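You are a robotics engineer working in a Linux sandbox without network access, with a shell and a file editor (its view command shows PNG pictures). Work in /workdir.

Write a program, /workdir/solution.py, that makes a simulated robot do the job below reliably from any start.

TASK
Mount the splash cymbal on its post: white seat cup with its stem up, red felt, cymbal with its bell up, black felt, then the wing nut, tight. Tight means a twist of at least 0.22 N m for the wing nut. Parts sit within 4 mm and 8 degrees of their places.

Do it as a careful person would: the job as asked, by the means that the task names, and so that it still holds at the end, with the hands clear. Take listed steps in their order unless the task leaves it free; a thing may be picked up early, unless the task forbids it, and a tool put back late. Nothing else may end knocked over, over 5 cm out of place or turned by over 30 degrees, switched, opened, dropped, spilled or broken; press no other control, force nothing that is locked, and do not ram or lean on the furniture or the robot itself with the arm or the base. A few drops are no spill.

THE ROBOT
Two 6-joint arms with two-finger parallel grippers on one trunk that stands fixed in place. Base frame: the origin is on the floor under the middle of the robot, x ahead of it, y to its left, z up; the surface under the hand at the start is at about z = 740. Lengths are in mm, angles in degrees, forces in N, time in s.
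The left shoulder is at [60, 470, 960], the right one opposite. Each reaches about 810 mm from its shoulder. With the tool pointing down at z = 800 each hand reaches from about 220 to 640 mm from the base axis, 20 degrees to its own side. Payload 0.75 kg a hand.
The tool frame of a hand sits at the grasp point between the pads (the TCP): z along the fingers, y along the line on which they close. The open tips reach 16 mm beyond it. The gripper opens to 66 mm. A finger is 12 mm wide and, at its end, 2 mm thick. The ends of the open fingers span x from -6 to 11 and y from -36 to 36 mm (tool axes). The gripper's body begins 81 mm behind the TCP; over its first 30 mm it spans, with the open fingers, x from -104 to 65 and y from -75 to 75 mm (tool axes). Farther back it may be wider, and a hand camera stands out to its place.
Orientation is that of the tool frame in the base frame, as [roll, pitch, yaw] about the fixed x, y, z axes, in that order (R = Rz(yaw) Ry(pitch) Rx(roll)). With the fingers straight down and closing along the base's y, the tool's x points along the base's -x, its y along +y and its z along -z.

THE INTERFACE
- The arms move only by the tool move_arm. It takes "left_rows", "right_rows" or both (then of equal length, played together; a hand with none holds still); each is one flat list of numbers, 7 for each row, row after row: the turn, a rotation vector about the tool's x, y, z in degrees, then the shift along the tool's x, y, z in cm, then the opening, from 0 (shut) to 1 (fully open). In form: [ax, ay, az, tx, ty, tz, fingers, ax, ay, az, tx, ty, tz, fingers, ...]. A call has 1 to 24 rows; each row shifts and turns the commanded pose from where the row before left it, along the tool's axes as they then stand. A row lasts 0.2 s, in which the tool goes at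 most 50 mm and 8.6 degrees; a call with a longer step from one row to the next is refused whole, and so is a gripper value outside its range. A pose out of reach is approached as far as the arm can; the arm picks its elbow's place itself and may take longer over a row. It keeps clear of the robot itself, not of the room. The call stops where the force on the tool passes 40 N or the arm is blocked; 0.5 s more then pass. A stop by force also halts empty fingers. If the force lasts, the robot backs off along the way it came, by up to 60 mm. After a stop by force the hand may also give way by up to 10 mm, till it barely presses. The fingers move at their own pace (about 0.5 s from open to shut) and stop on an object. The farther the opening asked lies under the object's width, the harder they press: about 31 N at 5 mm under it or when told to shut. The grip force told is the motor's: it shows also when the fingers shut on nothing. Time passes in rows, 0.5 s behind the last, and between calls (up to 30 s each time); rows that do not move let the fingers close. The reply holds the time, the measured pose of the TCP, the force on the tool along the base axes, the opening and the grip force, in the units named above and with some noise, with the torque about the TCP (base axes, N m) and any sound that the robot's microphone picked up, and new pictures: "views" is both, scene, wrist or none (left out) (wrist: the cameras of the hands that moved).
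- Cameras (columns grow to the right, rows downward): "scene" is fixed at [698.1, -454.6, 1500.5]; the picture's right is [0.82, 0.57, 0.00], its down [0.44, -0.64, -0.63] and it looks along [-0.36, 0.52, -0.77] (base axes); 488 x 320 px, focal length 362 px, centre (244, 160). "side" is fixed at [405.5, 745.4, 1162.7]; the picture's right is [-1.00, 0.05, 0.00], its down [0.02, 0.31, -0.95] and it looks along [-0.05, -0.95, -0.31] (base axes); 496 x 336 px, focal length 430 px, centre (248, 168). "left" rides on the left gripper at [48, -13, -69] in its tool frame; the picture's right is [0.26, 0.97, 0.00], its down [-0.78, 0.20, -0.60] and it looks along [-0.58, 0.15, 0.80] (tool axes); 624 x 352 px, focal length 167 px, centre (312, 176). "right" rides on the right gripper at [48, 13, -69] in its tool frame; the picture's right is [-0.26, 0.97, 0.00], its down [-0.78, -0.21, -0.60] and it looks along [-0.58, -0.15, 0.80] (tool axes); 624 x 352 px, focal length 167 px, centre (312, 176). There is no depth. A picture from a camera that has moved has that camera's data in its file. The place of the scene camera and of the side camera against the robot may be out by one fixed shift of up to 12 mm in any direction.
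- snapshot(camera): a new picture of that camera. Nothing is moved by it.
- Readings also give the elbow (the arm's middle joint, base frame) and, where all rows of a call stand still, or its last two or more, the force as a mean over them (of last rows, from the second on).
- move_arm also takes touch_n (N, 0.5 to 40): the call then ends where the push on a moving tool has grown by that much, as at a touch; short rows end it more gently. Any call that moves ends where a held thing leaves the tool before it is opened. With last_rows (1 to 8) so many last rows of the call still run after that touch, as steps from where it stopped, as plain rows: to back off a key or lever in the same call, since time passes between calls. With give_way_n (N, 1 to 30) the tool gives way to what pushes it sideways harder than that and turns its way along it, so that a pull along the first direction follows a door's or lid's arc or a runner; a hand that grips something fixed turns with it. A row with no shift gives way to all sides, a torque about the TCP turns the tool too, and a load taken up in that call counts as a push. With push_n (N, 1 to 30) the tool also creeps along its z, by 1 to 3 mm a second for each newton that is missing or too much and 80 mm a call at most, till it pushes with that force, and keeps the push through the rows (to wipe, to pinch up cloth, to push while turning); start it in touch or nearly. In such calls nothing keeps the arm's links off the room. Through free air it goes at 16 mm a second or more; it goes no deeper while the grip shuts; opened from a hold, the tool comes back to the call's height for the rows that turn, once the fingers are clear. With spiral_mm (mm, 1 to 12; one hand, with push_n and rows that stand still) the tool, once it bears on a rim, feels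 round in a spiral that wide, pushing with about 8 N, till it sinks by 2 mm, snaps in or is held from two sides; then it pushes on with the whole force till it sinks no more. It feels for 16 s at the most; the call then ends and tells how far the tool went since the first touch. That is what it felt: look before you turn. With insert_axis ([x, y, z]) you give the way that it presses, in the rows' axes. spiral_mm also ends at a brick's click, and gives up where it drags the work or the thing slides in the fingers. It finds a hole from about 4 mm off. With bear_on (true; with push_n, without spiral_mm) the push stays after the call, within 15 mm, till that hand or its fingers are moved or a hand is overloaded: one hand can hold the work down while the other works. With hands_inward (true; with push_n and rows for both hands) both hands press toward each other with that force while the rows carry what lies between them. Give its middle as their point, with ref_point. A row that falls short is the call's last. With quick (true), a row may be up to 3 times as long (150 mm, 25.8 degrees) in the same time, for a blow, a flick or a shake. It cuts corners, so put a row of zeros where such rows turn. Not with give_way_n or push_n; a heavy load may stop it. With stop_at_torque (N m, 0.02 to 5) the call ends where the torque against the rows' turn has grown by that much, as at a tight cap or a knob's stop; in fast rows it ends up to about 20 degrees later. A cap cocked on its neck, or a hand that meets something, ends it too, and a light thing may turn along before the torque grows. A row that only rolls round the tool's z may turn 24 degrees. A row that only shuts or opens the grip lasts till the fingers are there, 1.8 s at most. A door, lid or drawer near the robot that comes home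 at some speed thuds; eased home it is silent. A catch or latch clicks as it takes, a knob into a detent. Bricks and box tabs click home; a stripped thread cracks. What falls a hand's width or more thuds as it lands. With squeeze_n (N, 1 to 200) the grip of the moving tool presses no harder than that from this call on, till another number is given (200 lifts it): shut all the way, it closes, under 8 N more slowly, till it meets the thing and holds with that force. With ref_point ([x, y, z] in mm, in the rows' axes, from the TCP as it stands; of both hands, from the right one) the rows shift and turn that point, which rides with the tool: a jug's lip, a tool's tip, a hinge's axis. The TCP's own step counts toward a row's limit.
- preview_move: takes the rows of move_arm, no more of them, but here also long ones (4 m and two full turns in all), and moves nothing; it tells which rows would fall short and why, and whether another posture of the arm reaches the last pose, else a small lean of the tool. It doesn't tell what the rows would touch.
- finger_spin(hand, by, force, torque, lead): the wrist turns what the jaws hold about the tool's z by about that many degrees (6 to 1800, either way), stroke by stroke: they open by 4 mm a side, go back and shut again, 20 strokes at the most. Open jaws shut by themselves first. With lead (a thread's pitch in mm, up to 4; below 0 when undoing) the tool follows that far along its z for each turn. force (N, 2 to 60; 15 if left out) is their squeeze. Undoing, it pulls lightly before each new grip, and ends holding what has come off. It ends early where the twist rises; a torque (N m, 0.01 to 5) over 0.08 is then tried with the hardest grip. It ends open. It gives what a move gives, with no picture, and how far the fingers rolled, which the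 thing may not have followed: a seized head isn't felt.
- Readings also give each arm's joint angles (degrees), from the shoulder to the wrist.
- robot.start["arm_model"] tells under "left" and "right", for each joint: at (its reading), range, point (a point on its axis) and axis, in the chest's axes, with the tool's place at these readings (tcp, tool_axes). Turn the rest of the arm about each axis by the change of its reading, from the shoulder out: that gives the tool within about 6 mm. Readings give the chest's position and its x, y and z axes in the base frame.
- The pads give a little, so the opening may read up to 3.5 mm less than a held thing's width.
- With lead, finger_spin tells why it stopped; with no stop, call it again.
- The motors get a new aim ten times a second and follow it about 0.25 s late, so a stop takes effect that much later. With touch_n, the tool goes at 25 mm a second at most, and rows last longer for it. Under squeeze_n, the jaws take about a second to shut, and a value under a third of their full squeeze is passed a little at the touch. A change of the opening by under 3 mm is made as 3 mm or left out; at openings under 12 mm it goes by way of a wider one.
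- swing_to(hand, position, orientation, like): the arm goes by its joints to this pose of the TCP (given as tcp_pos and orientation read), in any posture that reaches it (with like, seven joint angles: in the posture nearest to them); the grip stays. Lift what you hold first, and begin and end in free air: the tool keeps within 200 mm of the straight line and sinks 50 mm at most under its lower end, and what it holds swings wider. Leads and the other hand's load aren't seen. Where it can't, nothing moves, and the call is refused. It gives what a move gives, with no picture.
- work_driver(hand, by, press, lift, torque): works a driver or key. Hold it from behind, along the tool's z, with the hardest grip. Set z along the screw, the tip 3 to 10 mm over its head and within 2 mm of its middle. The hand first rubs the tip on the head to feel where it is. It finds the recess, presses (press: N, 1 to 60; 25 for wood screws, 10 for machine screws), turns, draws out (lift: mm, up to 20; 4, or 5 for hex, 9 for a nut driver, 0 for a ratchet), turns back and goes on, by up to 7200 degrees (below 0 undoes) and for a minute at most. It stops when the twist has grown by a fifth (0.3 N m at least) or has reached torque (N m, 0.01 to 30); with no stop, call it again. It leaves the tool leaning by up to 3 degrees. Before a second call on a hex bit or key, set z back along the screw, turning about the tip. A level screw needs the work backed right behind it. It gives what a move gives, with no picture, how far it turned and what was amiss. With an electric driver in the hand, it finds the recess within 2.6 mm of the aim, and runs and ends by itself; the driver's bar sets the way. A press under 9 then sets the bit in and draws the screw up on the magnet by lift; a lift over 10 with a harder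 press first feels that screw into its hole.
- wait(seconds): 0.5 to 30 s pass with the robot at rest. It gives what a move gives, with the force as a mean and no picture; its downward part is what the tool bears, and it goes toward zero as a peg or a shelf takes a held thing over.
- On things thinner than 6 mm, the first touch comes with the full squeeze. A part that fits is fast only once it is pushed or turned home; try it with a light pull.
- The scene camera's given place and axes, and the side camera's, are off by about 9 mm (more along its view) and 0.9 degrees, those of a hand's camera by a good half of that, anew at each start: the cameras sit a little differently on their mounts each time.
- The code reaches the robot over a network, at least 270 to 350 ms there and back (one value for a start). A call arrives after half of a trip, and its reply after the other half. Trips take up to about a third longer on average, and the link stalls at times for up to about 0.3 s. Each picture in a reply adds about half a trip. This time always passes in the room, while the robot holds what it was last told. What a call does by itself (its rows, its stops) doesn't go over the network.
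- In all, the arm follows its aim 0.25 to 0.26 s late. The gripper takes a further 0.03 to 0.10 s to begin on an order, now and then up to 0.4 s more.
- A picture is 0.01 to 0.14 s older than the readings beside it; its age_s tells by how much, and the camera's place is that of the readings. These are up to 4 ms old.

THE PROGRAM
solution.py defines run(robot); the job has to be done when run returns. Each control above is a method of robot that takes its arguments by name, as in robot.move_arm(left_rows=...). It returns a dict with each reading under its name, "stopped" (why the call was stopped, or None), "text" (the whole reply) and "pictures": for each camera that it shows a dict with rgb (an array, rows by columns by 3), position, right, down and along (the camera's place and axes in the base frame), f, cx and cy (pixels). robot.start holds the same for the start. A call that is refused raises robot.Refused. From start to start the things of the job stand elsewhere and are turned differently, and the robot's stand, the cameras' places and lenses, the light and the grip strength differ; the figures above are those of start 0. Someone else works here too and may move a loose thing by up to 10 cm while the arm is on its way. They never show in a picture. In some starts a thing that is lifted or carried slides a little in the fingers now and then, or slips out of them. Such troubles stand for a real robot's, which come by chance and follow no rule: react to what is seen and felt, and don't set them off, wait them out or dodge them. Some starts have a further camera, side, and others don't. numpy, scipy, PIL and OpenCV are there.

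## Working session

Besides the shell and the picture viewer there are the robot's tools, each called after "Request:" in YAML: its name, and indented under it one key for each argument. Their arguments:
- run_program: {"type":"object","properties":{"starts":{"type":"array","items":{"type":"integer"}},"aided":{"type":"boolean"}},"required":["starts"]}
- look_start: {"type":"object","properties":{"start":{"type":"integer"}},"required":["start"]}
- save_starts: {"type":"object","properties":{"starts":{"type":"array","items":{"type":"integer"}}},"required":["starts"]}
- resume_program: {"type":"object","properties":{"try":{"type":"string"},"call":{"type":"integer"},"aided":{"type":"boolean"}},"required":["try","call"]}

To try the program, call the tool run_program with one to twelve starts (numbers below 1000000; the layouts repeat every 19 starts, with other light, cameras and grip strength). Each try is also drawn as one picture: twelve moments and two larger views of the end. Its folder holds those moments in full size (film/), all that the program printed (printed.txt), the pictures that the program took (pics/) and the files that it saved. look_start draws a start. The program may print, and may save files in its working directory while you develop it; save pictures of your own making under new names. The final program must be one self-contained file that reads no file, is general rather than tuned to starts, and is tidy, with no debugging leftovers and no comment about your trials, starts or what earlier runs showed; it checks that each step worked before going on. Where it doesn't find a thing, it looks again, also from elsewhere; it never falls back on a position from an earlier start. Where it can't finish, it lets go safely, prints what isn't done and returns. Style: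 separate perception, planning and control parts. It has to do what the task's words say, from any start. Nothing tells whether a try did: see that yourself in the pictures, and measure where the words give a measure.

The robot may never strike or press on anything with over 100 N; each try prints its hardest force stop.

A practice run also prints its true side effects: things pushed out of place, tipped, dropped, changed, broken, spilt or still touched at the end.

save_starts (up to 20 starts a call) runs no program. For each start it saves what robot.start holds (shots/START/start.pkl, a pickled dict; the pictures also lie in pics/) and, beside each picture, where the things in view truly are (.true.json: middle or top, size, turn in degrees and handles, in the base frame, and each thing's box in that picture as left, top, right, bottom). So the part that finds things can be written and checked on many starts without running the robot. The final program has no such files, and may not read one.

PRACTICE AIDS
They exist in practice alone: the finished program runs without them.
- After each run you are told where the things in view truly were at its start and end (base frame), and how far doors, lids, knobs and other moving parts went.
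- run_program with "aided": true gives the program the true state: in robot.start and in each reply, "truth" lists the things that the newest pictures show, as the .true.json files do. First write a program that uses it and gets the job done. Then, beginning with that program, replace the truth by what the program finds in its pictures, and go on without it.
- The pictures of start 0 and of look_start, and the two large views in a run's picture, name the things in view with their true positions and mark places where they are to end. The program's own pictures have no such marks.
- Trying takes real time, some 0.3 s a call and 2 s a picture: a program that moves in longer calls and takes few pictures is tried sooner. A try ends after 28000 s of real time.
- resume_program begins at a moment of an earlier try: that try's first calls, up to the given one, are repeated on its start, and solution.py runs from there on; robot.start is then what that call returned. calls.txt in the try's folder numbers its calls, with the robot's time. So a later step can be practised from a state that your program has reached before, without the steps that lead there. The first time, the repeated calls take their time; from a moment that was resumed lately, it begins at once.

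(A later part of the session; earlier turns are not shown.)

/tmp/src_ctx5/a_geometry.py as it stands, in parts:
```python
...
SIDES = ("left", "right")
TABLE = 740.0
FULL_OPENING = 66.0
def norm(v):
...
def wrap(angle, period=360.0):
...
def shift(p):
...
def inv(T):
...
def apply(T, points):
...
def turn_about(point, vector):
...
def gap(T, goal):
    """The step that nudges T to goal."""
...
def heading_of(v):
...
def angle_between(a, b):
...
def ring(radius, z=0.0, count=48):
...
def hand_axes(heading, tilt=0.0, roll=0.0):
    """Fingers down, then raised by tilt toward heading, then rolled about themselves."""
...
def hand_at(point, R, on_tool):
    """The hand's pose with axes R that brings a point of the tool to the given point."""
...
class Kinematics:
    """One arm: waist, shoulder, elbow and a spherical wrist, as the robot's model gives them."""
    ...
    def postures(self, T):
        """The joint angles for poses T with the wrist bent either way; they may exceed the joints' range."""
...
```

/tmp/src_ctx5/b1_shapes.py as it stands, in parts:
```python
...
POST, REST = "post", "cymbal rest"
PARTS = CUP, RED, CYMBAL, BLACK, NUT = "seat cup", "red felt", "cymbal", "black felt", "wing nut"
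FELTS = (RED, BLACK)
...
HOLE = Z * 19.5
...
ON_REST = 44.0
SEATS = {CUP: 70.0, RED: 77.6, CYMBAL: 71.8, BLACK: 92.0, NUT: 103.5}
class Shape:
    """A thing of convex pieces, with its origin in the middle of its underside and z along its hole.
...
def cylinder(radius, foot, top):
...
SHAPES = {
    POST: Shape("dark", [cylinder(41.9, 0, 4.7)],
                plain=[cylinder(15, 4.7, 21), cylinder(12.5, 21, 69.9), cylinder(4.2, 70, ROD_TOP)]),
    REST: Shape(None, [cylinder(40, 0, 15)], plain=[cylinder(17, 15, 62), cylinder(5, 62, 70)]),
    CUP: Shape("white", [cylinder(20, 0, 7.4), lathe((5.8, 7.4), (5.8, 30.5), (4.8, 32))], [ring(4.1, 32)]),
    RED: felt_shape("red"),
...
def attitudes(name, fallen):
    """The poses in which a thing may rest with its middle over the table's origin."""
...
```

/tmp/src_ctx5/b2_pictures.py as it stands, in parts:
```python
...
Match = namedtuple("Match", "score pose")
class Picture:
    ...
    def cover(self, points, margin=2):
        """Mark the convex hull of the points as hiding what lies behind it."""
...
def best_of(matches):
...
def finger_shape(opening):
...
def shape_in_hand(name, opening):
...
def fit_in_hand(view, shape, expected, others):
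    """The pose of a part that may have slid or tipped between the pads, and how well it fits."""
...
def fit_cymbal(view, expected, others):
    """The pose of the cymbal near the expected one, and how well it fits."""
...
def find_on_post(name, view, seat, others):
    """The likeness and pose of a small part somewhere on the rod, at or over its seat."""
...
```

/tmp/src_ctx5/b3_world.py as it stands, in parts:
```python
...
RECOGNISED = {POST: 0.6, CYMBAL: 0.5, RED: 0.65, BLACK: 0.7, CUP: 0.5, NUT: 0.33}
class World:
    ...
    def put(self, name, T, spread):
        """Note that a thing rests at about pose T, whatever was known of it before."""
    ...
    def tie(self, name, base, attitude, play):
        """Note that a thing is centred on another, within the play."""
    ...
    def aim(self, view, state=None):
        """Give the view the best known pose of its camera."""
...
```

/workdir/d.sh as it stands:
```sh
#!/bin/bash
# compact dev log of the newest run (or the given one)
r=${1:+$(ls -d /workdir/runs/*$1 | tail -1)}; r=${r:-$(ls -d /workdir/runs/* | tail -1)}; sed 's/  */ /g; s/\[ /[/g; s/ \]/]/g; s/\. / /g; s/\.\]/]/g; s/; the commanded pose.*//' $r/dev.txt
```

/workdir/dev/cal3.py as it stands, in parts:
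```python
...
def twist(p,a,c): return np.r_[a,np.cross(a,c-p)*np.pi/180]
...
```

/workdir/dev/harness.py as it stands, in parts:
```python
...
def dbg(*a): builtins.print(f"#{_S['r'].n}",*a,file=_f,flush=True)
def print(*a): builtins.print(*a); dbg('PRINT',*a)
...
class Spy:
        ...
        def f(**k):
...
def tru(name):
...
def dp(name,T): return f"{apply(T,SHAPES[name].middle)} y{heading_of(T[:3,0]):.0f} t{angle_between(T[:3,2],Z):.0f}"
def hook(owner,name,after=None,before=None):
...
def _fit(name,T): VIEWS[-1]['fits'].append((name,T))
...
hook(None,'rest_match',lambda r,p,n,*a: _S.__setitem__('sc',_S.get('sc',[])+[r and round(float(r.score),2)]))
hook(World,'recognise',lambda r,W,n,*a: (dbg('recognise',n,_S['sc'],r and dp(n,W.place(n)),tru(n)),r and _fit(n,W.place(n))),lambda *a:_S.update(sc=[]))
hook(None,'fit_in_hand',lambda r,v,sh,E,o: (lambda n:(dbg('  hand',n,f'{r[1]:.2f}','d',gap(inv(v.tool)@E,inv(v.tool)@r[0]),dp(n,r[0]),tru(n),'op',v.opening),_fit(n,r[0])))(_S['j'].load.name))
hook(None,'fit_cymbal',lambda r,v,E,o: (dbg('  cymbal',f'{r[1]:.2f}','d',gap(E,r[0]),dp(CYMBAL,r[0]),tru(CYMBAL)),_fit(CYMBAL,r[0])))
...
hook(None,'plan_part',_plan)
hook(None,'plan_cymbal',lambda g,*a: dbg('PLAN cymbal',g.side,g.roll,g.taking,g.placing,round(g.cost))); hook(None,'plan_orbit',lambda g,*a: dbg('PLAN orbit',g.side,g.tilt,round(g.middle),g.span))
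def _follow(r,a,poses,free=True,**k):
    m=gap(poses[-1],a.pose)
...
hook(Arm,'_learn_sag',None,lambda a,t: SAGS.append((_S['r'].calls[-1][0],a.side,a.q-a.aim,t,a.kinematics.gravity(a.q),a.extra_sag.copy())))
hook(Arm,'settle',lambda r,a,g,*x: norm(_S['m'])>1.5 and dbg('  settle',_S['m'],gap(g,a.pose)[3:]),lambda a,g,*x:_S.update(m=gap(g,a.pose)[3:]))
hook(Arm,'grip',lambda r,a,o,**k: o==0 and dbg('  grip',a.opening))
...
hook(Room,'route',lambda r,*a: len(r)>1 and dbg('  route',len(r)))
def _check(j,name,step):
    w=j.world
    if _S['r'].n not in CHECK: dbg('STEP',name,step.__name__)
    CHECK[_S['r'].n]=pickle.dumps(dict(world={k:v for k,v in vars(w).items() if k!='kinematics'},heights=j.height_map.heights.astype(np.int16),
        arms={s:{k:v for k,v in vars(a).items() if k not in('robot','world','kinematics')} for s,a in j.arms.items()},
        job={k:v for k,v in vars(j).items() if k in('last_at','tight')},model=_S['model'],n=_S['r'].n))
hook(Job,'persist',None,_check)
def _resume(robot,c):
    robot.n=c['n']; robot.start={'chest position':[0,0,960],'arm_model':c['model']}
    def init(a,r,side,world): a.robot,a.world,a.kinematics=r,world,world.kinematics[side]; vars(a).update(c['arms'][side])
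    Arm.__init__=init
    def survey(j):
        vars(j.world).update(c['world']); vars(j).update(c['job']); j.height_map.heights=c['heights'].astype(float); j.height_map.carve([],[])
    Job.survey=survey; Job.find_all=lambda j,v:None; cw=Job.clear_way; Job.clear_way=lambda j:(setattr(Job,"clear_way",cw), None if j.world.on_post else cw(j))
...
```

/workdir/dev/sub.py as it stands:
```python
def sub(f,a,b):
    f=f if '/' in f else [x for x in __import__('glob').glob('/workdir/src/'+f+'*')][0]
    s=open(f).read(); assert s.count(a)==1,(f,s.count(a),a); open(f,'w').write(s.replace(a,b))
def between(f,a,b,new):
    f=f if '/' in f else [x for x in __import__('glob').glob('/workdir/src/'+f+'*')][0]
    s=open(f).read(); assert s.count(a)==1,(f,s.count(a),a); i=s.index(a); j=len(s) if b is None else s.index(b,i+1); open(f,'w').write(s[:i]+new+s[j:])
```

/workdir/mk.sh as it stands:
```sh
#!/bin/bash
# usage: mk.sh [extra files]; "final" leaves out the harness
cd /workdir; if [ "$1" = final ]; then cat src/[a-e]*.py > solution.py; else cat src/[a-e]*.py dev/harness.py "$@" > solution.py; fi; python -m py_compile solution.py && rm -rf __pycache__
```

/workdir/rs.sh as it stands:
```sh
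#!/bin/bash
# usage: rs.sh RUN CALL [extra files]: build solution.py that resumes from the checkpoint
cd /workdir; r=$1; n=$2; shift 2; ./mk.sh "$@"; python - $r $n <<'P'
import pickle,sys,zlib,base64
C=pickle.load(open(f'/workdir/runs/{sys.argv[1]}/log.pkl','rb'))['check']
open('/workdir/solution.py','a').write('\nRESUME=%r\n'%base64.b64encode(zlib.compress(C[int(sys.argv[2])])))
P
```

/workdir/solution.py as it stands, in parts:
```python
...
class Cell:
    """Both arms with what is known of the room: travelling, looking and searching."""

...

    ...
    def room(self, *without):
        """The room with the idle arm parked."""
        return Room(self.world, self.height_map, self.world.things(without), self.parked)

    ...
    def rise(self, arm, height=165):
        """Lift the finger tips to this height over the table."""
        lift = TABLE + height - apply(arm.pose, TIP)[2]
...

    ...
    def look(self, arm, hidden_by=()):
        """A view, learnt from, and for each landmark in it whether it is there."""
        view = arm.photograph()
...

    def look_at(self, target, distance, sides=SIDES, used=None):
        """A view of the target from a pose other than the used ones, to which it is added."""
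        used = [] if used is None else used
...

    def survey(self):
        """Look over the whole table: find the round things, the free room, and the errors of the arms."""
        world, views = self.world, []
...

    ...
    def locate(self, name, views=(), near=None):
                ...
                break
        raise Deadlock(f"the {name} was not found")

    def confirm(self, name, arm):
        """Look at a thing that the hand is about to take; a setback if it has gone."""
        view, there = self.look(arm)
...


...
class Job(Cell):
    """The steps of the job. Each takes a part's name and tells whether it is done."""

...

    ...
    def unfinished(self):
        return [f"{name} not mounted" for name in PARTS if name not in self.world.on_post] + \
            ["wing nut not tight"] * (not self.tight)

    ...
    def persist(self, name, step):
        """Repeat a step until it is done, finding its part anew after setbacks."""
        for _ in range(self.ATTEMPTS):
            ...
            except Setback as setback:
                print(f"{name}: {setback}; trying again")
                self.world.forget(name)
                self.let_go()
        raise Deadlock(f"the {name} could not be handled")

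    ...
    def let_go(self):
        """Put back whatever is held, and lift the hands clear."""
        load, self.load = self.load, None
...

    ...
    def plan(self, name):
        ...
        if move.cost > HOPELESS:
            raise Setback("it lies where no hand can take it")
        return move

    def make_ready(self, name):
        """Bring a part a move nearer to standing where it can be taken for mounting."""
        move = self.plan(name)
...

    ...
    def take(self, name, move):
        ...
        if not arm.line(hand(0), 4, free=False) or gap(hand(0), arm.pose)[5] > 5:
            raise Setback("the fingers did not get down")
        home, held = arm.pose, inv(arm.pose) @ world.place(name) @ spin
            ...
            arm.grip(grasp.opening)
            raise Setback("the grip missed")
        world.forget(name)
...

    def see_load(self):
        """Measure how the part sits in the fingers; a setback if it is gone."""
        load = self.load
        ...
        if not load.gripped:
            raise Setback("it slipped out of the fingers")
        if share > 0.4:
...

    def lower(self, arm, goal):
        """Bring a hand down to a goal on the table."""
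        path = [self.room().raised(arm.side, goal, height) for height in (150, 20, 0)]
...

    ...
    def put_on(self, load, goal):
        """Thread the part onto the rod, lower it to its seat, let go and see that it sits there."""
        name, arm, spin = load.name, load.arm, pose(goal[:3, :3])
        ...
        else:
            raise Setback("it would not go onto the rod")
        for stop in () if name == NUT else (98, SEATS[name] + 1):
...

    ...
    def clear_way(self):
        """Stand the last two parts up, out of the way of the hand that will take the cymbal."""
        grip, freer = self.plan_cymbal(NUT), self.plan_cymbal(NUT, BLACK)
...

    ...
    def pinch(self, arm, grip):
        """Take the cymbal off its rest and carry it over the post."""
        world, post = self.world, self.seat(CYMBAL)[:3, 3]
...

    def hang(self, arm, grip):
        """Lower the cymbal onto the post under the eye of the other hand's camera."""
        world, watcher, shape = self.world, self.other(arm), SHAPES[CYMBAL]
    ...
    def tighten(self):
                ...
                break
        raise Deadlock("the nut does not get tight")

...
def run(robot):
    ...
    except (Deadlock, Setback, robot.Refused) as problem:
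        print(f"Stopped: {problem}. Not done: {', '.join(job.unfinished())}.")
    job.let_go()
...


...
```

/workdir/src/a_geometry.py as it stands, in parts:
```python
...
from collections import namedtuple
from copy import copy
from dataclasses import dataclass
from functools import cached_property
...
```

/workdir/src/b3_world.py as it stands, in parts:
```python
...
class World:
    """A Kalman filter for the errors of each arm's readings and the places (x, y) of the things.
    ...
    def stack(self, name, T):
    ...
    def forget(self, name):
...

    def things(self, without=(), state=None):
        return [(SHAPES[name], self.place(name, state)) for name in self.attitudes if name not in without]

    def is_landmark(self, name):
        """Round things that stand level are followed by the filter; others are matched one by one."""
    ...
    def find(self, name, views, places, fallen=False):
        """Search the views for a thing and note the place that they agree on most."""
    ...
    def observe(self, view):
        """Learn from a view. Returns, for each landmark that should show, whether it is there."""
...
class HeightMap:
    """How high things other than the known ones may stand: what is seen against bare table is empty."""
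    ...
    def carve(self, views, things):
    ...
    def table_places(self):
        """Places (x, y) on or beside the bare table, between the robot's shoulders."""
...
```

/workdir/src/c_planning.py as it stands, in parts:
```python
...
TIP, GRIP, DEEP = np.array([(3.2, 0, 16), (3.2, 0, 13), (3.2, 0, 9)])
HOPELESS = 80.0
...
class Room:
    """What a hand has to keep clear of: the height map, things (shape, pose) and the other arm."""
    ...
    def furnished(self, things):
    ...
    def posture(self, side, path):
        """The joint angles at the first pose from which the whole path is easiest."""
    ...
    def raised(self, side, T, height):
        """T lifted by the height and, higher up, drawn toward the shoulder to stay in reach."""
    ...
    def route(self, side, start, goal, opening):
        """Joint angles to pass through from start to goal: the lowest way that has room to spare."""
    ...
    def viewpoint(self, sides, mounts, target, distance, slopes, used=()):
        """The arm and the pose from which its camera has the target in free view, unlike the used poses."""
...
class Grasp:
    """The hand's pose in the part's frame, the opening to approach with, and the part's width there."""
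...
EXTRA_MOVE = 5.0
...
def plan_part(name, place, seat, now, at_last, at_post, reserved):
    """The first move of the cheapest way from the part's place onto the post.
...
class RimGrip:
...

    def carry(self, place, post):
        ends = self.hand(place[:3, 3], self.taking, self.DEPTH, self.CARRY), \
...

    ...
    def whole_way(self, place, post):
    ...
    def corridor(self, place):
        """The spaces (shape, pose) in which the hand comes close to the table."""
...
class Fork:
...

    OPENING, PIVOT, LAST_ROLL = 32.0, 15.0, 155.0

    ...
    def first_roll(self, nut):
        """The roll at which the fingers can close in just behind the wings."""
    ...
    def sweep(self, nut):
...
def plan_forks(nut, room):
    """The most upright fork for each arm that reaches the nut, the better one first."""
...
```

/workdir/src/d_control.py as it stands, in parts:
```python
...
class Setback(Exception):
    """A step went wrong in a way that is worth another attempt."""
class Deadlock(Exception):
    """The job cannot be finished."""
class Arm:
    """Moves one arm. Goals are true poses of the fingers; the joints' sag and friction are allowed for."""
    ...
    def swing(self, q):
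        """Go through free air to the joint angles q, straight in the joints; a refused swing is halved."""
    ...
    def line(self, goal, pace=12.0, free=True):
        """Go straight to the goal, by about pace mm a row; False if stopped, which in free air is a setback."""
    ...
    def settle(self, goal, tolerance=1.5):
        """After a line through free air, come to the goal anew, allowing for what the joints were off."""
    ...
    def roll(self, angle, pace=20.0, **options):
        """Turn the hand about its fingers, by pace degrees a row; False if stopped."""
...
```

```bash
cd /workdir; cat > src/e_job.py <<'E'


@dataclass
class Load:
    """A part in a hand. held is its pose in the tool frame; way_back puts it back and leaves it."""
    name: str
    arm: Arm
    grasp: Grasp
    held: np.ndarray
    way_back: list

    @property
    def pose(self):
        return self.arm.pose @ self.held

    @property
    def gripped(self):
        return self.arm.opening > 0.55 * self.grasp.width


class Cell:
    """Both arms with what is known of the room: travelling, looking and searching."""

    PARKING = (320, 450, 1090)
    # For the left hand, and mirrored for the right: its place, its tilt, and the way its camera faces.
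    SURVEY = [(360, 300, 1050, 5, 25), (400, 130, 1050, 15, -5), (400, 90, 1042, 8, 95),
              (470, 140, 1045, 10, -20), (400, 90, 1042, 8, -100), (335, -20, 1042, 17, -25)]
    SEARCH = [(x, y) for y in (0, -150, 150, -300, 300) for x in (400, 550)]

    def __init__(self, robot):
        chest = np.round(robot.start["chest position"], -1)
        self.world = World({side: Kinematics(robot.start["arm_model"][side], chest) for side in SIDES})
        self.arms = {side: Arm(robot, side, self.world) for side in SIDES}
        self.height_map = HeightMap()
        self.load = None
        self.parked = {}
        for side, mirror in zip(SIDES, (1, -1)):
            T = pose(hand_axes(0), np.multiply(self.PARKING, [1, mirror, 1]))
            self.parked[side] = min(self.world.kinematics[side].postures(T), key=lambda q: abs(q[3]))

    def other(self, arm):
        return self.arms[SIDES[arm.side == "left"]]

    def room(self, *without):
        """The room with the idle arm parked."""
        return Room(self.world, self.height_map, self.world.things(without), self.parked)

    def room_now(self, arm):
        """The room for an arm, with the other arm and its load where they are."""
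        carried = [(SHAPES[self.load.name], self.load.pose)] if self.load and self.load.arm is not arm else []
        return Room(self.world, self.height_map, self.world.things() + carried,
                    {side: self.arms[side].q for side in SIDES})

    # ---- travelling

    def _swing(self, arm, goal):
        for q in self.room_now(arm).route(arm.side, arm.q, goal, arm.opening):
            arm.swing(q)

    def park(self, arm):
        if abs(arm.q - self.parked[arm.side]).max() > 6:
            self._swing(arm, self.parked[arm.side])

    def travel(self, arm, path):
        """Bring a hand to the start of a path. The other arm makes way, unless it holds a part."""
        if not self.load or self.load.arm is arm:
            self.park(self.other(arm))
        self._swing(arm, self.room().posture(arm.side, path))

    def rise(self, arm, height=165):
        """Lift the finger tips to this height over the table."""
        lift = TABLE + height - apply(arm.pose, TIP)[2]
        if lift > 5:
            arm.line(self.room().raised(arm.side, arm.pose, lift), 14)

    # ---- looking

    def look(self, arm, hidden_by=()):
        """A view, learnt from, and for each landmark in it whether it is there."""
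        view = arm.photograph()
        for shape, T in hidden_by:
            view.cover(apply(T, shape.corners), 6)
        return view, self.world.observe(view)

    def look_at(self, target, distance, sides=SIDES, used=None):
        """A view of the target from a pose other than the used ones, to which it is added."""
        used = [] if used is None else used
        mounts = {side: arm.mount for side, arm in self.arms.items()}
        side, T = self.room().viewpoint(sides, mounts, target, distance, (25, 35, 45, 55), used)
        used.append(T)
        self.travel(self.arms[side], [T])
        self.arms[side].grip(FULL_OPENING)
        return self.look(self.arms[side])[0]

    def survey(self):
        """Look over the whole table: find the round things, the free room, and the errors of the arms."""
        world, views = self.world, []
        for side, mirror in zip(SIDES, (1, -1)):
            for x, y, z, tilt, facing in self.SURVEY:
                point = np.array([x, y * mirror, z])
                heading = heading_of(point - world.kinematics[side].shoulder)
                self.travel(self.arms[side], [pose(hand_axes(heading, tilt, heading - facing * mirror), point)])
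                views.append(self.arms[side].photograph())
        anywhere = np.array(list(product(range(250, 700, 6), range(-440, 440, 6))), float)
        for name in (POST, CYMBAL, RED, BLACK, CUP):
            world.find(name, views, anywhere)
        sightings = [world.observe(view) for view in views]
        for name in list(world.attitudes):
            if sum(2 * there[name] - 1 for there in sightings if name in there) <= 0:
                world.forget(name)
        self.height_map.carve([world.aim(view) for view in views], world.things())
        return views

    def inspect(self, name, sides=SIDES):
        """Look at a thing from near and note how it lies. Returns its likeness, or 0 if it is not there."""
        world, shape = self.world, SHAPES[name]
        view = self.look_at(apply(world.place(name), shape.middle), 130 + 1.8 * shape.radius, sides)
        under = shift(apply(world.place(name), shape.middle) * [1, 1, 0])
        match = world.match(name, view, [under @ T for T in attitudes(name, True)], 16)
        if not match or match.score < RECOGNISED[name]:
            world.forget(name)
            return 0.0
        world.put(name, match.pose, 3)
        return match.score

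    def locate(self, name, views=(), near=None):
        """Find a thing: in the views, at and round the place near, or anywhere on the table."""
        world, used, doubtful, places = self.world, [], [], self.height_map.table_places()
        targets = [near] * (0 if near is None else 3) + self.SEARCH
        if near is not None:
            world.put(name, shift([*near[:2], TABLE + ON_REST * (name == CYMBAL)]), 20)
            self.inspect(name)
        for _ in range(3 * len(targets)):
            if name in world.attitudes:
                break
            if world.find(name, views, places, fallen=True):
                places = places[norm(places - apply(world.place(name), SHAPES[name].middle)[:2]) > 25]
                if 0 < (likeness := self.inspect(name)) < CERTAIN[name]:
                    doubtful.append(Match(likeness, world.place(name)))
                    world.forget(name)
            elif targets:
                views = [self.look_at(np.r_[targets.pop(0)[:2], TABLE], 230 + 1.5 * SHAPES[name].radius, used=used)]
        if name not in world.attitudes:
            if not doubtful:
                raise Deadlock(f"the {name} was not found")
            world.put(name, best_of(doubtful).pose, 3)
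        self.height_map.carve([], world.things())

    def confirm(self, name, arm):
        """Look at a thing that the hand is about to take; a setback if it has gone."""
        world = self.world
        view, there = self.look(arm)
        if not world.is_landmark(name):
            place = world.place(name)
            middle = apply(place, SHAPES[name].middle)
            match = world.match(name, view, [turn_about(middle, Z * angle) @ place for angle in range(-12, 13, 4)], 7)
            there[name] = not match or match.score > 0.65 * RECOGNISED[name]
            if match and there[name]:
                world.put(name, match.pose, 3)
        if not there.get(name, True):
            raise Setback("it is no longer where it was")


# ======================================================================================
# The job
# ======================================================================================

class Job(Cell):
    """The steps of the job. Each takes a part's name and tells whether it is done."""

    ATTEMPTS = 10
    TWIST = 0.5  # N m at which a stroke on the nut ends

    def __init__(self, robot):
        super().__init__(robot)
        self.reserved = []
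        self.last_at = {}
        self.tight = False

    def run(self):
        self.find_all(self.survey())
        self.clear_way()
        for name in PARTS:
            self.persist(name, {CYMBAL: self.mount_cymbal, NUT: self.fasten}.get(name, self.mount))

    def finish(self):
        """Let go and park both arms."""
        for _ in range(3):
            with suppress(Setback):
                self.let_go()
                for arm in self.arms.values():
                    self.park(arm)
                return

    def unfinished(self):
        return [f"{name} not mounted" for name in PARTS if name not in self.world.on_post] + \
            ["wing nut not tight"] * (not self.tight)

    def find_all(self, views):
        for name in (POST, *PARTS):
            if name not in self.world.attitudes:
                self.locate(name, views)
        self.world.tie(REST, CYMBAL, shift(Z * TABLE), 1.0)

    def persist(self, name, step):
        """Repeat a step until it is done, finding its part anew after setbacks."""
        for _ in range(self.ATTEMPTS):
            try:
                if name not in self.world.attitudes:
                    self.let_go()
                    self.find_again(name)
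                self.last_at[name] = self.world.place(name)[:3, 3]
                if step(name):
                    return
            except Setback as setback:
                print(f"{name}: {setback}; trying again")
                self.world.forget(name)
        raise Deadlock(f"the {name} could not be handled")

    def find_again(self, name):
        near, seat, used = self.last_at.get(name), self.seat(name)[:3, 3], []
        for _ in range(2 if near is not None and norm((near - seat)[:2]) < 30 else 0):
            if name not in self.world.attitudes:
                self.sits(name, self.look_at(seat, 110 + 1.8 * SHAPES[name].radius, used=used))
        if name not in self.world.attitudes:
            self.locate(name, near=near)

    def let_go(self):
        """Put back whatever is held, and lift the hands clear."""
        load = self.load
        if load and load.gripped:
            self.rise(load.arm)
            self.lower(load.arm, load.way_back[0])
        if load:
            self.last_at[load.name] = load.pose[:3, 3]
            self.release(load.way_back[1:] if load.gripped else [])
        for arm in self.arms.values():
            self.rise(arm)
            arm.grip(FULL_OPENING)

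    def release(self, way_out=()):
        """Open the hand that holds the load, and draw it back through the poses."""
        load, self.load = self.load, None
        load.arm.grip(load.grasp.opening)
        for T in way_out:
            load.arm.line(T, 6)

    def lower(self, arm, goal):
        """Bring a hand down to a goal on the table."""
        path = [self.room().raised(arm.side, goal, height) for height in (150, 20, 0)]
        self.travel(arm, path)
        arm.line(path[1])
        arm.line(goal, 3, free=False)

    # ---- the post

    def seat(self, name, height=None):
        return shift([*self.world.place(POST)[:2, 3], TABLE + (SEATS[name] if height is None else height)])

    def stack_under(self, name):
        return [(SHAPES[POST], self.world.place(POST))] + \
            [(SHAPES[under], self.seat(under)) for under in PARTS[:PARTS.index(name)]]

    def sits(self, name, view):
        """Whether the view shows the part at its seat or, the nut, on its thread; notes one stuck higher up."""
        world, seat = self.world, self.seat(name)
        if name == CYMBAL:
            T, share = fit_cymbal(view, seat, world.things([name]))
            if share > 0.4 and norm(apply(T, HOLE) - apply(seat, HOLE)) < 6:
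                world.stack(name, T if angle_between(T[:3, 2], Z) > 2.5 else seat)
        else:
            score, T = find_on_post(name, view, seat, world.things([name])) or (0, seat)
            if score > 0.6 * RECOGNISED[name]:
                if name == NUT or T[2, 3] < seat[2, 3] + 3.5:
                    world.stack(name, T if name == NUT else seat)
                else:
                    world.tie(name, POST, shift(Z * T[2, 3]), 0.8)
        return name in world.on_post

    # ---- the small parts

    def plan(self, name):
        at_post = self.room(POST, *PARTS[:PARTS.index(name) + 1])
        reserved = self.reserved if name in (BLACK, NUT) and CYMBAL not in self.world.on_post else []
        move = plan_part(name, self.world.place(name), self.seat(name), self.room(name),
                         at_post.furnished(self.stack_under(name)), at_post, reserved)
        if move.cost > HOPELESS:
            raise Setback("it lies where no hand can take it")
        return move

    def make_ready(self, name):
        """Bring a part a move nearer to standing where it can be taken for mounting."""
        move = self.plan(name)
        if not move.mounts:
            self.put_down(self.take(name, move), move.goal)
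        return move.mounts

    def mount(self, name):
        if name not in self.world.on_post:
            move = self.plan(name)
            (self.put_on if move.mounts else self.put_down)(self.take(name, move), move.goal)
        return name in self.world.on_post

    def take(self, name, move):
        world, room, grasp = self.world, self.room(), move.grasp
        arm, spin = self.arms[grasp.side], inv(world.place(name)) @ move.start
        hand = lambda height: room.raised(arm.side, world.place(name) @ spin @ grasp.hand, height)
        self.travel(arm, [hand(height) for height in (150, 45, 0)])
        arm.grip(grasp.opening)
        self.confirm(name, arm)
        for height, pace in ((50, 12), (15, 6)):
            arm.line(hand(height), pace)
            self.confirm(name, arm)
        arm.settle(hand(15), 2.5)
        if not arm.line(hand(0), 4, free=False) or gap(hand(0), arm.pose)[5] > 5:
            raise Setback("the fingers did not get down")
        home, held = arm.pose, inv(arm.pose) @ world.place(name) @ spin
        held[1, 3] = inv(grasp.hand)[1, 3]
        for squeeze in (4, 6, 9) if name in FELTS else (200,):
            if arm.opening > grasp.width + 7:
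                arm.grip(0, squeeze_n=squeeze)
        if abs(arm.opening - grasp.width) > 7:
            arm.grip(grasp.opening)
            raise Setback("the grip missed")
        world.forget(name)
        self.load = Load(name, arm, grasp, held, [shift(2 * Z) @ home])
        arm.line(room.raised(arm.side, home, 40), 10)
        self.see_load()
        self.rise(arm)
        return self.load

    def see_load(self):
        """Measure how the part sits in the fingers; a setback if it is gone."""
        load = self.load
        shape = shape_in_hand(load.name, load.arm.opening)
        view = self.look(load.arm, [(shape, load.pose)])[0]
        T, share = fit_in_hand(view, shape, load.pose, self.world.things())
        if not load.gripped:
            raise Setback("it slipped out of the fingers")
        if share > 0.4:
            load.held = inv(load.arm.pose) @ T

    def put_down(self, load, goal):
        self.lower(load.arm, shift(0.5 * Z) @ goal @ inv(load.held))
        if not load.gripped:
            raise Setback("it slipped out of the fingers")
        self.release()
        self.last_at[load.name] = apply(goal, SHAPES[load.name].middle)
        self.world.put(load.name, goal, 5)
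        self.rise(load.arm)
        self.locate(load.name, near=self.last_at[load.name])

    def put_on(self, load, goal):
        """Thread the part onto the rod, lower it to its seat, let go and see that it sits there."""
        name, arm, spin = load.name, load.arm, pose(goal[:3, :3])
        over = lambda height, aside=(0, 0, 0): shift(aside) @ self.seat(name, height) @ spin @ inv(load.held)
        height = lambda: load.pose[2, 3] - TABLE
        self.travel(arm, [over(152), over(SEATS[name])])
        entered = 107 if name in FELTS else 113
        for aside in [(0, 0, 0), (0, 0, 0), *ring(2.5, 0, 4)]:
            arm.line(over(132), 6)
            self.see_load()
            arm.line(over(123, aside), 3)
            arm.settle(over(123, aside))
            arm.line(over(entered, aside), 2.5, free=False)
            if name == NUT or name == CUP and height() > entered + 2.5:
                arm.seek(5, 4)
            felt_height = height()
            self.see_load()
            if max(felt_height, height()) < entered + 2.5 and norm(gap(load.pose, self.seat(name))[3:5]) < 8:
                break
        else:
            raise Setback("it would not go onto the rod")
        for stop in () if name == NUT else (98, SEATS[name] + 1):
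            arm.line(over(stop), 3, free=False)
            if name == CUP and height() > stop + 2.5:
                arm.seek(5, 4)
        self.last_at[name] = goal[:3, 3]
        self.release()
        self.rise(arm, 150)
        if not self.sits(name, self.look(arm)[0]):
            self.world.forget(name)

    # ---- the cymbal

    def plan_cymbal(self, *ignored):
        rest = [(SHAPES[REST], self.world.place(REST))]
        return plan_cymbal(self.world.place(CYMBAL), self.seat(CYMBAL)[:3, 3],
                           self.room(POST, REST, *PARTS[:3], *ignored), self.stack_under(CYMBAL), rest)

    def clear_way(self):
        """Stand the last two parts up, out of the way of the hand that will take the cymbal."""
        grip, freer = self.plan_cymbal(NUT), self.plan_cymbal(NUT, BLACK)
        self.reserved = (freer if freer.cost + EXTRA_MOVE < grip.cost else grip).corridor(self.world.place(CYMBAL))
        for name in (NUT, BLACK):
            self.persist(name, self.make_ready)

    def mount_cymbal(self, name):
        world = self.world
        if name in world.on_post:
            return True
        for other in (BLACK, NUT):
            self.locate(other, near=self.last_at[other])
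        grip = self.plan_cymbal()
        if grip.cost > self.plan_cymbal(NUT, BLACK).cost + 2 * EXTRA_MOVE:
            self.clear_way()
            grip = self.plan_cymbal()
        if grip.cost > HOPELESS:
            raise Setback("it lies where no hand can take it")
        if self.inspect(name, [grip.side]):
            world.tie(REST, CYMBAL, shift(Z * TABLE), 1.0)
            self.hang(self.pinch(grip), grip)
        return name in world.on_post

    def pinch(self, grip):
        """Take the cymbal off its rest and carry it over the post."""
        world, arm, post = self.world, self.arms[grip.side], self.seat(CYMBAL)[:3, 3]
        approach = lambda: grip.approach(world.place(CYMBAL))
        self.travel(arm, grip.whole_way(world.place(CYMBAL), post))
        arm.grip(grip.OPENING)
        for stage, pace in ((1, 12), (2, 5)):
            self.confirm(CYMBAL, arm)
            arm.line(approach()[stage], pace)
        self.look(arm)
        arm.settle(approach()[2], 2.5)
        arm.line(approach()[3], 5, free=False)
        place = world.place(CYMBAL)
        world.forget(CYMBAL)
        self.load = Load(CYMBAL, arm, Grasp(grip.side, inv(grip.held()), grip.RELEASE, 1.0), grip.held(), grip.way_back(place))
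        arm.grip(0, squeeze_n=8)
        arm.line(self.load.way_back[0], 3, free=False)
        arm.grip(0, squeeze_n=200)
        carry = grip.carry(place, post)
        for T, pace in ((carry[0], 6), (carry[-1], 14)):
            if not self.load.gripped:
                raise Setback("it slipped out of the fingers")
            arm.line(T, pace)
        return self.load

    def see_cymbal(self, watcher):
        """Measure how the cymbal hangs in the other hand's fingers; a setback if it is gone."""
        load = self.load
        view = self.look(watcher, [(SHAPES[CYMBAL], load.pose)])[0]
        T, share = fit_cymbal(view, load.pose, [(finger_shape(load.arm.opening), load.arm.pose)] + self.world.things())
        if share < 0.4:
            raise Setback("it is not seen in the fingers")
        load.held = inv(load.arm.pose) @ T

    def hang(self, load, grip):
        """Lower the cymbal onto the post under the eye of the other hand's camera."""
        arm, watcher, R = load.arm, self.other(load.arm), load.arm.pose[:3, :3]
        over = lambda height: hand_at(self.seat(CYMBAL, height)[:3, 3], R, apply(load.held, HOLE))
        self.travel(watcher, [self.room_now(watcher).viewpoint(
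            [watcher.side], {watcher.side: watcher.mount}, self.seat(CYMBAL, 85)[:3, 3], 260, (42, 50, 58))[1]])
        self.see_cymbal(watcher)
        for _ in range(4):
            arm.line(over(132), 6)
            self.see_cymbal(watcher)
            arm.line(over(122), 3)
            arm.settle(over(122))
            arm.line(over(108), 3, free=False)
            self.see_cymbal(watcher)
            if apply(load.pose, HOLE)[2] < TABLE + 113:
                break
        else:
            raise Setback("it would not go onto the rod")
        arm.line(over(100), 3, free=False)
        self.see_cymbal(watcher)
        arm.line(over(94), 3, free=False)
        self.last_at[CYMBAL] = self.seat(CYMBAL)[:3, 3]
        self.release(grip.release(self.seat(CYMBAL)[:3, 3])[2:])
        self.sits(CYMBAL, self.look(watcher, [(SHAPES[CYMBAL], self.seat(CYMBAL))])[0])
        self.park(watcher)

    # ---- the nut

    def fasten(self, name):
        """Mount the nut and turn it stroke by stroke; where a stroke fails, the other arm takes over."""
        if not self.mount(name):
            return False
        nut = self.world.place(NUT)
        forks, arm = plan_forks(nut, self.room(NUT, POST, CUP, RED, BLACK)), None
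        for _ in range(30):
            fork = forks[0]
            if arm is not self.arms[fork.side]:
                self.let_go()
                arm = self.arms[fork.side]
                self.travel(arm, fork.sweep(nut))
                nut = self.see_nut(arm)
            locked = self.stroke(arm, fork, nut)
            nut = self.see_nut(arm)
            if locked and nut[2, 3] < TABLE + SEATS[NUT] + 3.5:
                self.tight = True
                return True
            if abs(wrap(fork.roll(nut) + fork.CONTACT - fork.LAST_ROLL, 180)) > 25:
                forks.reverse()
        raise Deadlock("the nut does not get tight")

    def see_nut(self, arm):
        self.world.forget(NUT)
        if not self.sits(NUT, self.look(arm)[0]):
            raise Setback("it is not seen on the rod")
        return self.world.place(NUT)

    def stroke(self, arm, fork, nut):
        """Push the wings round clockwise; True if twice in the same place they stood the full twist."""
        first, stops = fork.first_roll(nut), []
        arm.roll(first - fork.roll(arm.pose))
        arm.line(fork.hand(nut, first, 12), 6)
        arm.line(fork.hand(nut, first), 3)
        arm.settle(fork.hand(nut, first))
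        arm.grip(fork.OPENING)
        locked = False
        for _ in range(16):
            remaining = fork.LAST_ROLL - fork.roll(arm.pose)
            if locked or remaining < 2:
                break
            if not arm.roll(min(remaining, 48), 2, stop_at_torque=self.TWIST) and "torque" in arm.stopped:
                stops.append(fork.roll(arm.pose))
                locked = len(stops) > 1 and stops[-1] - stops[-2] < 2
            if arm.stopped or abs(arm.twist) > 0.2:
                arm.roll(-8, 4)
        arm.roll(-20, 10)
        arm.grip(FULL_OPENING)
        return locked


def run(robot):
    job = Job(robot)
    try:
        job.run()
    except (Deadlock, Setback, robot.Refused) as problem:
        print(f"Stopped: {problem}. Not done: {', '.join(job.unfinished())}.")
    job.finish()
E
python - <<'E'
import sys; sys.path.insert(0,'dev')
from sub import *
sub('a','from copy import copy\n','from contextlib import suppress\nfrom copy import copy\n')
sub('c','OPENING, PIVOT, LAST_ROLL = 32.0, 15.0, 155.0','OPENING, PIVOT, CONTACT, LAST_ROLL = 32.0, 15.0, 55.0, 155.0')
sub('c','''    def carry(self, place, post):''','''    def way_back(self, place):
        """The pose that holds the cymbal just off its rest, and the way out from there."""
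        return [self.hand(place[:3, 3], self.taking, radius, height, 8) for radius, height in ((self.DEPTH, 68), (95, 68))]

    def carry(self, place, post):''')
H='/workdir/dev/harness.py'
between(H,"hook(World,'recognise'","hook(None,'fit_in_hand'","""hook(World,'match',lambda r,W,n,*a: (dbg('match',n,_S['sc'],r and dp(n,r.pose),tru(n)),r and _fit(n,r.pose)),lambda *a:_S.update(sc=[]))
""")
sub(H,"hook(None,'plan_orbit',lambda g,*a: dbg('PLAN orbit',g.side,g.tilt,round(g.middle),g.span))","hook(None,'plan_forks',lambda g,*a: dbg('PLAN forks',[(f.side,f.tilt,round(f.heading)) for f in g]))")
between(H,"def _follow(","hook(Arm,'settle'","""def _line(r,a,goal,pace=12,free=True):
    m=gap(goal,a.pose)
    if not free or norm(m[3:])>4: dbg('  move',a.side[0],'' if free else 'contact',a.pose[:3,3],'miss',m,'F',np.array(_S['r'].last[a.side+'_contact_force']))
hook(Arm,'line',_line)
hook(Arm,'roll',lambda r,a,ang,pace=20,**k: k and _S['rolls'].append(f"{_S['fork'].roll(a.pose):.0f}:{a.twist:.2f}{'' if r else '!'}"))
hook(Job,'stroke',lambda r,j,a,f,nut: dbg('  stroke',a.side[0],r,f"from {f.first_roll(nut):.0f}",*_S['rolls'],'off',gap(f.hand(nut,0),a.pose)[3:]),lambda j,a,f,nut:_S.update(fork=f,rolls=[]))
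""")
sub(H,"if k in('last_at','tight')}","if k in('last_at','tight','reserved')}")
sub(H,"def _check(j,name,step):\n    w=j.world\n    if _S['r'].n not in CHECK: dbg('STEP',name,step.__name__)","def _check(j,name,step):\n    w=j.world\n    if _S['r'].n not in CHECK: dbg('STEP',name,getattr(step,'__name__',''))")
sub(H,"hook(Job,'persist',None,_check)","hook(Job,'persist',None,_check); hook(None,'plan_forks',None,lambda *a:_check(_S['j'],'turn',None))")
sub(H,"job={k:v for k,v in vars(j).items() if k in('last_at','tight','reserved')}","job={k:v for k,v in vars(j).items() if k in('last_at','tight')},reserved=[T for _,T in j.reserved]")
sub(H,"j.height_map.heights=c['heights']","j.reserved=[(Shape(None,[cylinder(45,0,40)]),T) for T in c.get('reserved',[])]; j.height_map.heights=c['heights']")
sub(H,"vars(a).update(c['arms'][side])","a.trim=a.lead=np.zeros(6); vars(a).update(c['arms'][side]); a.target=a.q")
E
./mk.sh; grep -n "SAGS" dev/harness.py | cut -c1-100
```

```text
10:VIEWS=[]; SAGS=[]; CHECK={}; RESUME=None
95:        pickle.dump(dict(views=VIEWS,calls=robot.calls,model=_S['model'],state=j.world.state,cov=
```

```bash
cd /workdir; python - <<'E'
import sys; sys.path.insert(0,'dev')
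from sub import *
sub('e','''        self.world.forget(NUT)
        if not self.sits(NUT, self.look(arm)[0]):''','''        view = self.look(arm)[0]
        self.world.forget(NUT)
        if not self.sits(NUT, view):''')
sub('e','''        self.world.put(load.name, goal, 5)
''','')
sub('b3','''    def things(self, without=(), state=None):''','''    def middle(self, name):
        return apply(self.place(name), SHAPES[name].middle)

    def things(self, without=(), state=None):''')
sub('e','''        world, shape = self.world, SHAPES[name]
        view = self.look_at(apply(world.place(name), shape.middle), 130 + 1.8 * shape.radius, sides)
        under = shift(apply(world.place(name), shape.middle) * [1, 1, 0])
        match = world.match(name, view, [under @ T for T in attitudes(name, True)], 16)''','''        world = self.world
        view = self.look_at(world.middle(name), 130 + 1.8 * SHAPES[name].radius, sides)
        match = world.match(name, view, [shift(world.middle(name) * [1, 1, 0]) @ T for T in attitudes(name, True)], 16)''')
sub('e','places - apply(world.place(name), SHAPES[name].middle)[:2])','places - world.middle(name)[:2])')
sub('e','''            place = world.place(name)
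            middle = apply(place, SHAPES[name].middle)
            match = world.match(name, view, [turn_about(middle, Z * angle) @ place for angle in range(-12, 13, 4)], 7)''','''            poses = [turn_about(world.middle(name), Z * angle) @ world.place(name) for angle in range(-12, 13, 4)]
            match = world.match(name, view, poses, 7)''')
sub('e','self.last_at[name] = self.world.place(name)[:3, 3]','self.last_at[name] = self.world.middle(name)')
sub('e','self.last_at[load.name] = load.pose[:3, 3]','self.last_at[load.name] = apply(load.pose, SHAPES[load.name].middle)')
E
./d.sh 029_start1 | grep STEP; ./rs.sh 029_start1 176
```

```text
#30 STEP wing nut make_ready
#54 STEP black felt make_ready
#83 STEP red felt mount
#110 STEP cymbal mount_cymbal
#152 STEP black felt mount
#176 STEP wing nut fasten
```

Request:
resume_program:
  try: "029_start1"
  call: 176
  aided: true

```text
start 1: the program ran to its end; ended at 1219 s after 354 calls; force stops 7, the hardest at 56 N; side effects: none; picture: runs/033_start1/film.png
truly, at the start (base frame, mm): seat cup middle [379.0, 36.0, 756.0], turned 58.0 degrees; red cymbal felt middle [463.0, 203.0, 746.0], turned -75.0 degrees; splash cymbal middle [469.0, 321.0, 794.0], turned -111.0 degrees; black cymbal felt middle [352.0, -152.0, 746.0], turned -17.0 degrees; wing nut middle [506.0, -117.0, 750.0], turned -67.0 degrees; cymbal rest middle [469.0, 321.0, 775.0], turned -111.0 degrees; amplifier leaflet middle [696.0, 320.0, 873.0], turned 90.0 degrees; brass base plate middle [450.0, -315.0, 761.0], turned -90.0 degrees
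truly, at the end (base frame, mm): seat cup middle [511.0, 100.0, 826.0], turned 123.0 degrees; red cymbal felt middle [510.0, 99.0, 824.0], turned 150.0 degrees; splash cymbal middle [511.0, 99.0, 822.0], turned -144.0 degrees; black cymbal felt middle [511.0, 98.0, 838.0], turned 11.0 degrees; wing nut middle [510.0, 100.0, 857.0], turned -9.0 degrees; white spacer middle [430.0, -455.0, 747.0], turned -90.0 degrees; cymbal rest middle [469.0, 322.0, 775.0], turned -112.0 degrees; brass base plate middle [450.0, -315.0, 761.0], turned -90.0 degrees; pickup cover middle [555.0, -315.0, 748.0], turned -93.0 degrees
wing nut: stopped in row 2 (left hand): the force on the tool passed its limit at 40 N (the readings are from after the stop); the commanded pose is now the measured one; trying again
wing nut: it is not seen on the rod; trying again
```

```bash
cd /workdir; ./d.sh | grep -vE " look |match" | cut -c1-230 | head -90
```

```text
#176 STEP seat cup mount
#176 PLAN wing nut left 0 w20 t8 h-62 at [351.8 -0.3] -> post t8 h-30
#185 move l contact [354 -0.8 762.2] miss [-0 -0.2 0 0.9 0.2 2.2] F [-2 2.9 1.3]
#186 grip 20.1
#188 hand wing nut 0.69 d [-1 1.4 0 1.9 0.4 0.4] [350.2 2.3 791.7] y-61 t2 true [349 3 792] y118 t1 z39 op 20.1
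#192 hand wing nut 0.54 d [1 -0.9 0.5 -1 -0.1 1.5] [513.8 98.1 882.4] y-31 t1 true [511 99 884] y150 t2 z131 op 20.1
#194 move l contact [513.6 97 879.4] miss [-0.2 -0.1 -0 -0.4 -0.6 2.2] F [-0.2 -0.4 13.4]
#195 ! move_arm stopped in row 4 (left hand): it sank and bears again, or is held from two sides; the comm the left tool went since the first touch: [1.5, 0.6, -6.1]
#196 seek [515 97.4 873.6]
#197 hand wing nut 0.61 d [-1.1 1.4 -0 1.3 0.1 -1.5] [511.9 99.1 863.4] y-30 t2 true [510 100 864] y150 t0 z111 op 20.1
#200 onpost wing nut 0.44 [-0.9 0.9 8.3] y150 t2 true [510 100 864] y150 t0 z111
#200 STEP turn 
#200 PLAN forks [('left', 11, -39)]
#205 onpost wing nut 0.55 [-0.9 0.4 8.5] y150 t1 true [510 100 864] y150 t0 z111
#214 stroke l False from 11 59:-0.05 106:-0.07 154:-0.06 off [0 -1 -5.6]
#215 onpost wing nut 0.57 [0.6 0.8 10] y36 t0 true [510 100 864] y36 t0 z111
#219 settle [1.1 0.5 1.1] [-0.6 0.1 -0.9]
#227 stroke l False from -56 -8:-0.02 40:-0.08 88:-0.04 136:-0.05 155:-0.12 off [0.6 0.7 -7.1]
#228 onpost wing nut 0.53 [-0.8 0.5 6.9] y38 t2 true [510 100 863] y-142 t0 z110
#232 settle [0.5 -0.6 1.7] [0.7 -1.2 -0.3]
#240 stroke l False from -57 -9:-0.00 39:-0.08 86:-0.07 135:0.00 155:-0.07 off [3.4 -0.5 -4.4]
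#241 onpost wing nut 0.57 [0.6 0.7 8.8] y36 t1 true [510 100 862] y35 t0 z110
#246 settle [-1.2 0.6 -1.4] [-0.4 -0.5 1.1]
#254 stroke l False from -55 -8:-0.03 40:-0.01 88:-0.07 136:-0.10 155:-0.08 off [3.4 2.2 -3.2]
#255 onpost wing nut 0.45 [-0.6 0.4 5.8] y36 t1 true [510 100 862] y-143 t0 z109
#260 settle [-0.3 -0.3 2.5] [-0.5 -2.1 0.8]
#268 stroke l False from -56 -8:-0.01 40:-0.08 88:-0.07 136:-0.06 155:-0.05 off [2.5 2.4 -6.7]
#269 onpost wing nut 0.58 [0.2 -0.3 6.1] y30 t2 true [510 100 861] y30 t0 z108
#280 stroke l False from -49 -2:-0.08 46:-0.04 94:-0.05 142:-0.06 155:-0.04 off [2.3 1.7 -5.8]
#281 onpost wing nut 0.51 [0.7 0.6 6.7] y34 t0 true [510 100 861] y-146 t0 z108
#284 move l [512 98.2 879.1] miss [-0.3 -0.2 -0.1 0.9 -1.5 6.2] F [4.8 -4.5 1]
#286 settle [0.9 -1.5 6.2] [-0.8 0.5 -0.4]
#294 stroke l False from -54 -6:-0.06 42:-0.02 90:-0.05 138:-0.05 156:-0.00 off [3 1.8 8]
#295 onpost wing nut 0.49 [-0.4 0.4 3.7] y35 t2 true [510 100 860] y36 t0 z107
#299 settle [0 0.3 3.1] [-0.2 0 0.1]
#307 stroke l False from -55 -7:-0.09 41:-0.03 89:-0.05 137:-0.09 155:-0.07 off [2.6 2.7 -6.9]
#308 onpost wing nut 0.50 [-0.1 0.9 5.1] y29 t0 true [510 100 859] y-152 t0 z107
#319 stroke l False from -48 -0:-0.03 48:-0.03 96:-0.03 144:-0.01 155:-0.06 off [1 0.9 -6.9]
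#320 onpost wing nut 0.46 [-0.1 1.6 5] y34 t1 true [510 100 859] y34 t0 z106
#325 settle [0.8 0.6 3] [-0.2 0.6 -1.9]
#333 stroke l False from -54 -7:-0.02 41:-0.06 89:-0.09 137:-0.04 155:-0.05 off [2.9 1.4 6.2]
#334 onpost wing nut 0.55 [0 2.2 4.3] y31 t0 true [510 100 858] y-149 t0 z105
#345 stroke l False from -50 -3:-0.03 45:-0.07 93:-0.06 141:-0.08 155:-0.04 off [1.6 2.5 -7.3]
#346 onpost wing nut 0.52 [-0.6 2.4 2.1] y34 t2 true [510 100 857] y34 t0 z105
#357 stroke l False from -53 -5:-0.04 43:-0.04 91:-0.03 139:-0.04 155:-0.05 off [1.9 1.9 -6.5]
#358 onpost wing nut 0.57 [-0.5 2.4 1.2] y35 t3 true [510 100 857] y-145 t0 z104
#369 stroke l False from -54 -7:-0.08 41:-0.18 89:-0.16 137:-0.05 155:-0.05 off [2.1 2.7 -7.7]
#370 onpost wing nut 0.51 [0.1 1.9 2] y35 t0 true [510 100 857] y35 t0 z104
#376 ! move_arm stopped in row 24 (left hand): the torque grew by the amount asked
#397 ! move_arm stopped in row 1 (left hand): the force on the tool passed its limit at 56 N (the readings
#397 stroke l False from -55 -7:-0.03 36:-0.05! 74:-0.16 120:-0.49 154:-0.25 153:-0.28 153:-0.27 153:-0.22 153:-0.23 153:-0.23 153:-0.30 153:-0.19 off [12.8 36.3 0]
#398 onpost wing nut 0.32 [-2.1 -1.6 7.1] y68 t2 true [510 100 856] y-9 t0 z104
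#399 ! move_arm stopped in row 4 (left hand): the force on the tool passed its limit at 50 N (the readings
#400 ! move_arm stopped in row 2 (left hand): the force on the tool passed its limit at 40 N (the readings
#400 PRINT wing nut: stopped in row 2 (left hand): the force on the tool passed its limit at 40 N (the readings are from after the stop)
#401 move l [510.5 136.1 933.4] miss [-0.9 -1.1 0.2 1.4 -1 12.6] F [-0.1 1.2 -2.3]
#403 route 3
#408 onpost wing nut 0.49 [-2.4 1.9 2.4] y171 t1 true [510 100 856] y-9 t0 z103
#408 STEP turn 
#408 PLAN forks [('left', 11, -39)]
#412 onpost wing nut 0.40 [0.2 -0.1 -2] y176 t3 true [510 100 856] y-9 t0 z103
#417 settle [0.4 0.9 1.3] [0.3 -0 2.4]
#421 ! move_arm stopped in row 8 (left hand): the torque grew by the amount asked
#423 ! move_arm stopped in row 9 (left hand): the torque grew by the amount asked
#444 ! move_arm stopped in row 1 (left hand): the force on the tool passed its limit at 56 N (the readings
#444 stroke l False from -16 29:-0.47 33:-0.04! 38:0.02! 76:-0.14 122:-0.40 154:-0.28 154:-0.24 154:-0.25 154:-0.22 153:-0.22 153:-0.23 153:-0.21 154:-0.16 off [12.5 35.3 5.3]
#445 onpost wing nut None true [510 100 856] y-9 t0 z104
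#445 PRINT wing nut: it is not seen on the rod; trying again
#446 move l [523.8 130.9 934.7] miss [-1.6 -1.8 0.1 1.9 -2.4 14.3] F [0.4 -0.5 -3.5]
#448 route 3
#453 onpost wing nut 0.42 [-1.3 0.7 2.4] y177 t0 true [510 100 857] y-9 t0 z104
#453 STEP turn 
#453 PLAN forks [('left', 11, -39)]
#457 onpost wing nut 0.42 [-0.6 -0.4 -0.5] y174 t4 true [510 100 857] y-9 t0 z104
#462 settle [0.4 0.9 1.3] [-0 0.1 0.9]
#464 ! move_arm stopped in row 24 (left hand): the force on the tool passed its limit at 40 N (the reading
#466 ! move_arm stopped in row 11 (left hand): the torque grew by the amount asked
#497 ! move_arm stopped in row 1 (left hand): the force on the tool passed its limit at 54 N (the readings
#497 stroke l False from -14 28:-0.02! 38:-0.06! 76:-0.23 114:-0.30 154:-0.26 154:-0.22 153:-0.26 154:-0.24 153:-0.26 153:-0.27 153:-0.28 153:-0.29 153:-0.25 153:-0.24 153:-0.26 154:-0.28 off [8 37.7 4.2]
#498 onpost wing nut 0.27 [1.1 -1.4 9] y78 t1 true [510 100 856] y-9 t0 z104
#499 ! move_arm stopped in row 4 (left hand): the force on the tool passed its limit at 41 N (the readings
#503 move l [514 97 903.5] miss [-15.1 9.3 87.9 2.7 -2.5 16.2] F [-5.3 5 -1.2]
#507 move l [514 97.5 888.6] miss [-15.3 9.3 87.7 2.7 -2 13.3] F [-2.1 2 0]
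#509 settle [2.7 -2 13.3] [3.1 -0.7 9.4]
#512 stroke l False from -97 off [3.6 0.8 8]
#513 onpost wing nut 0.42 [-1.4 0.2 -0.5] y170 t3 true [510 100 857] y-9 t0 z104
#515 move l [510.3 98.9 882.7] miss [-0.3 -0.6 -0.7 -1 -0.6 5] F [-2.5 2.8 -0.7]
#516 move l [512.4 97.3 876.3] miss [-0.8 -1.4 -1 1.1 -2.2 10.5] F [0.8 -1.5 2.1]
#518 settle [1.1 -2.2 10.5] [3.8 -1.5 9.9]
#520 ! move_arm stopped in row 22 (left hand): the torque grew by the amount asked
```

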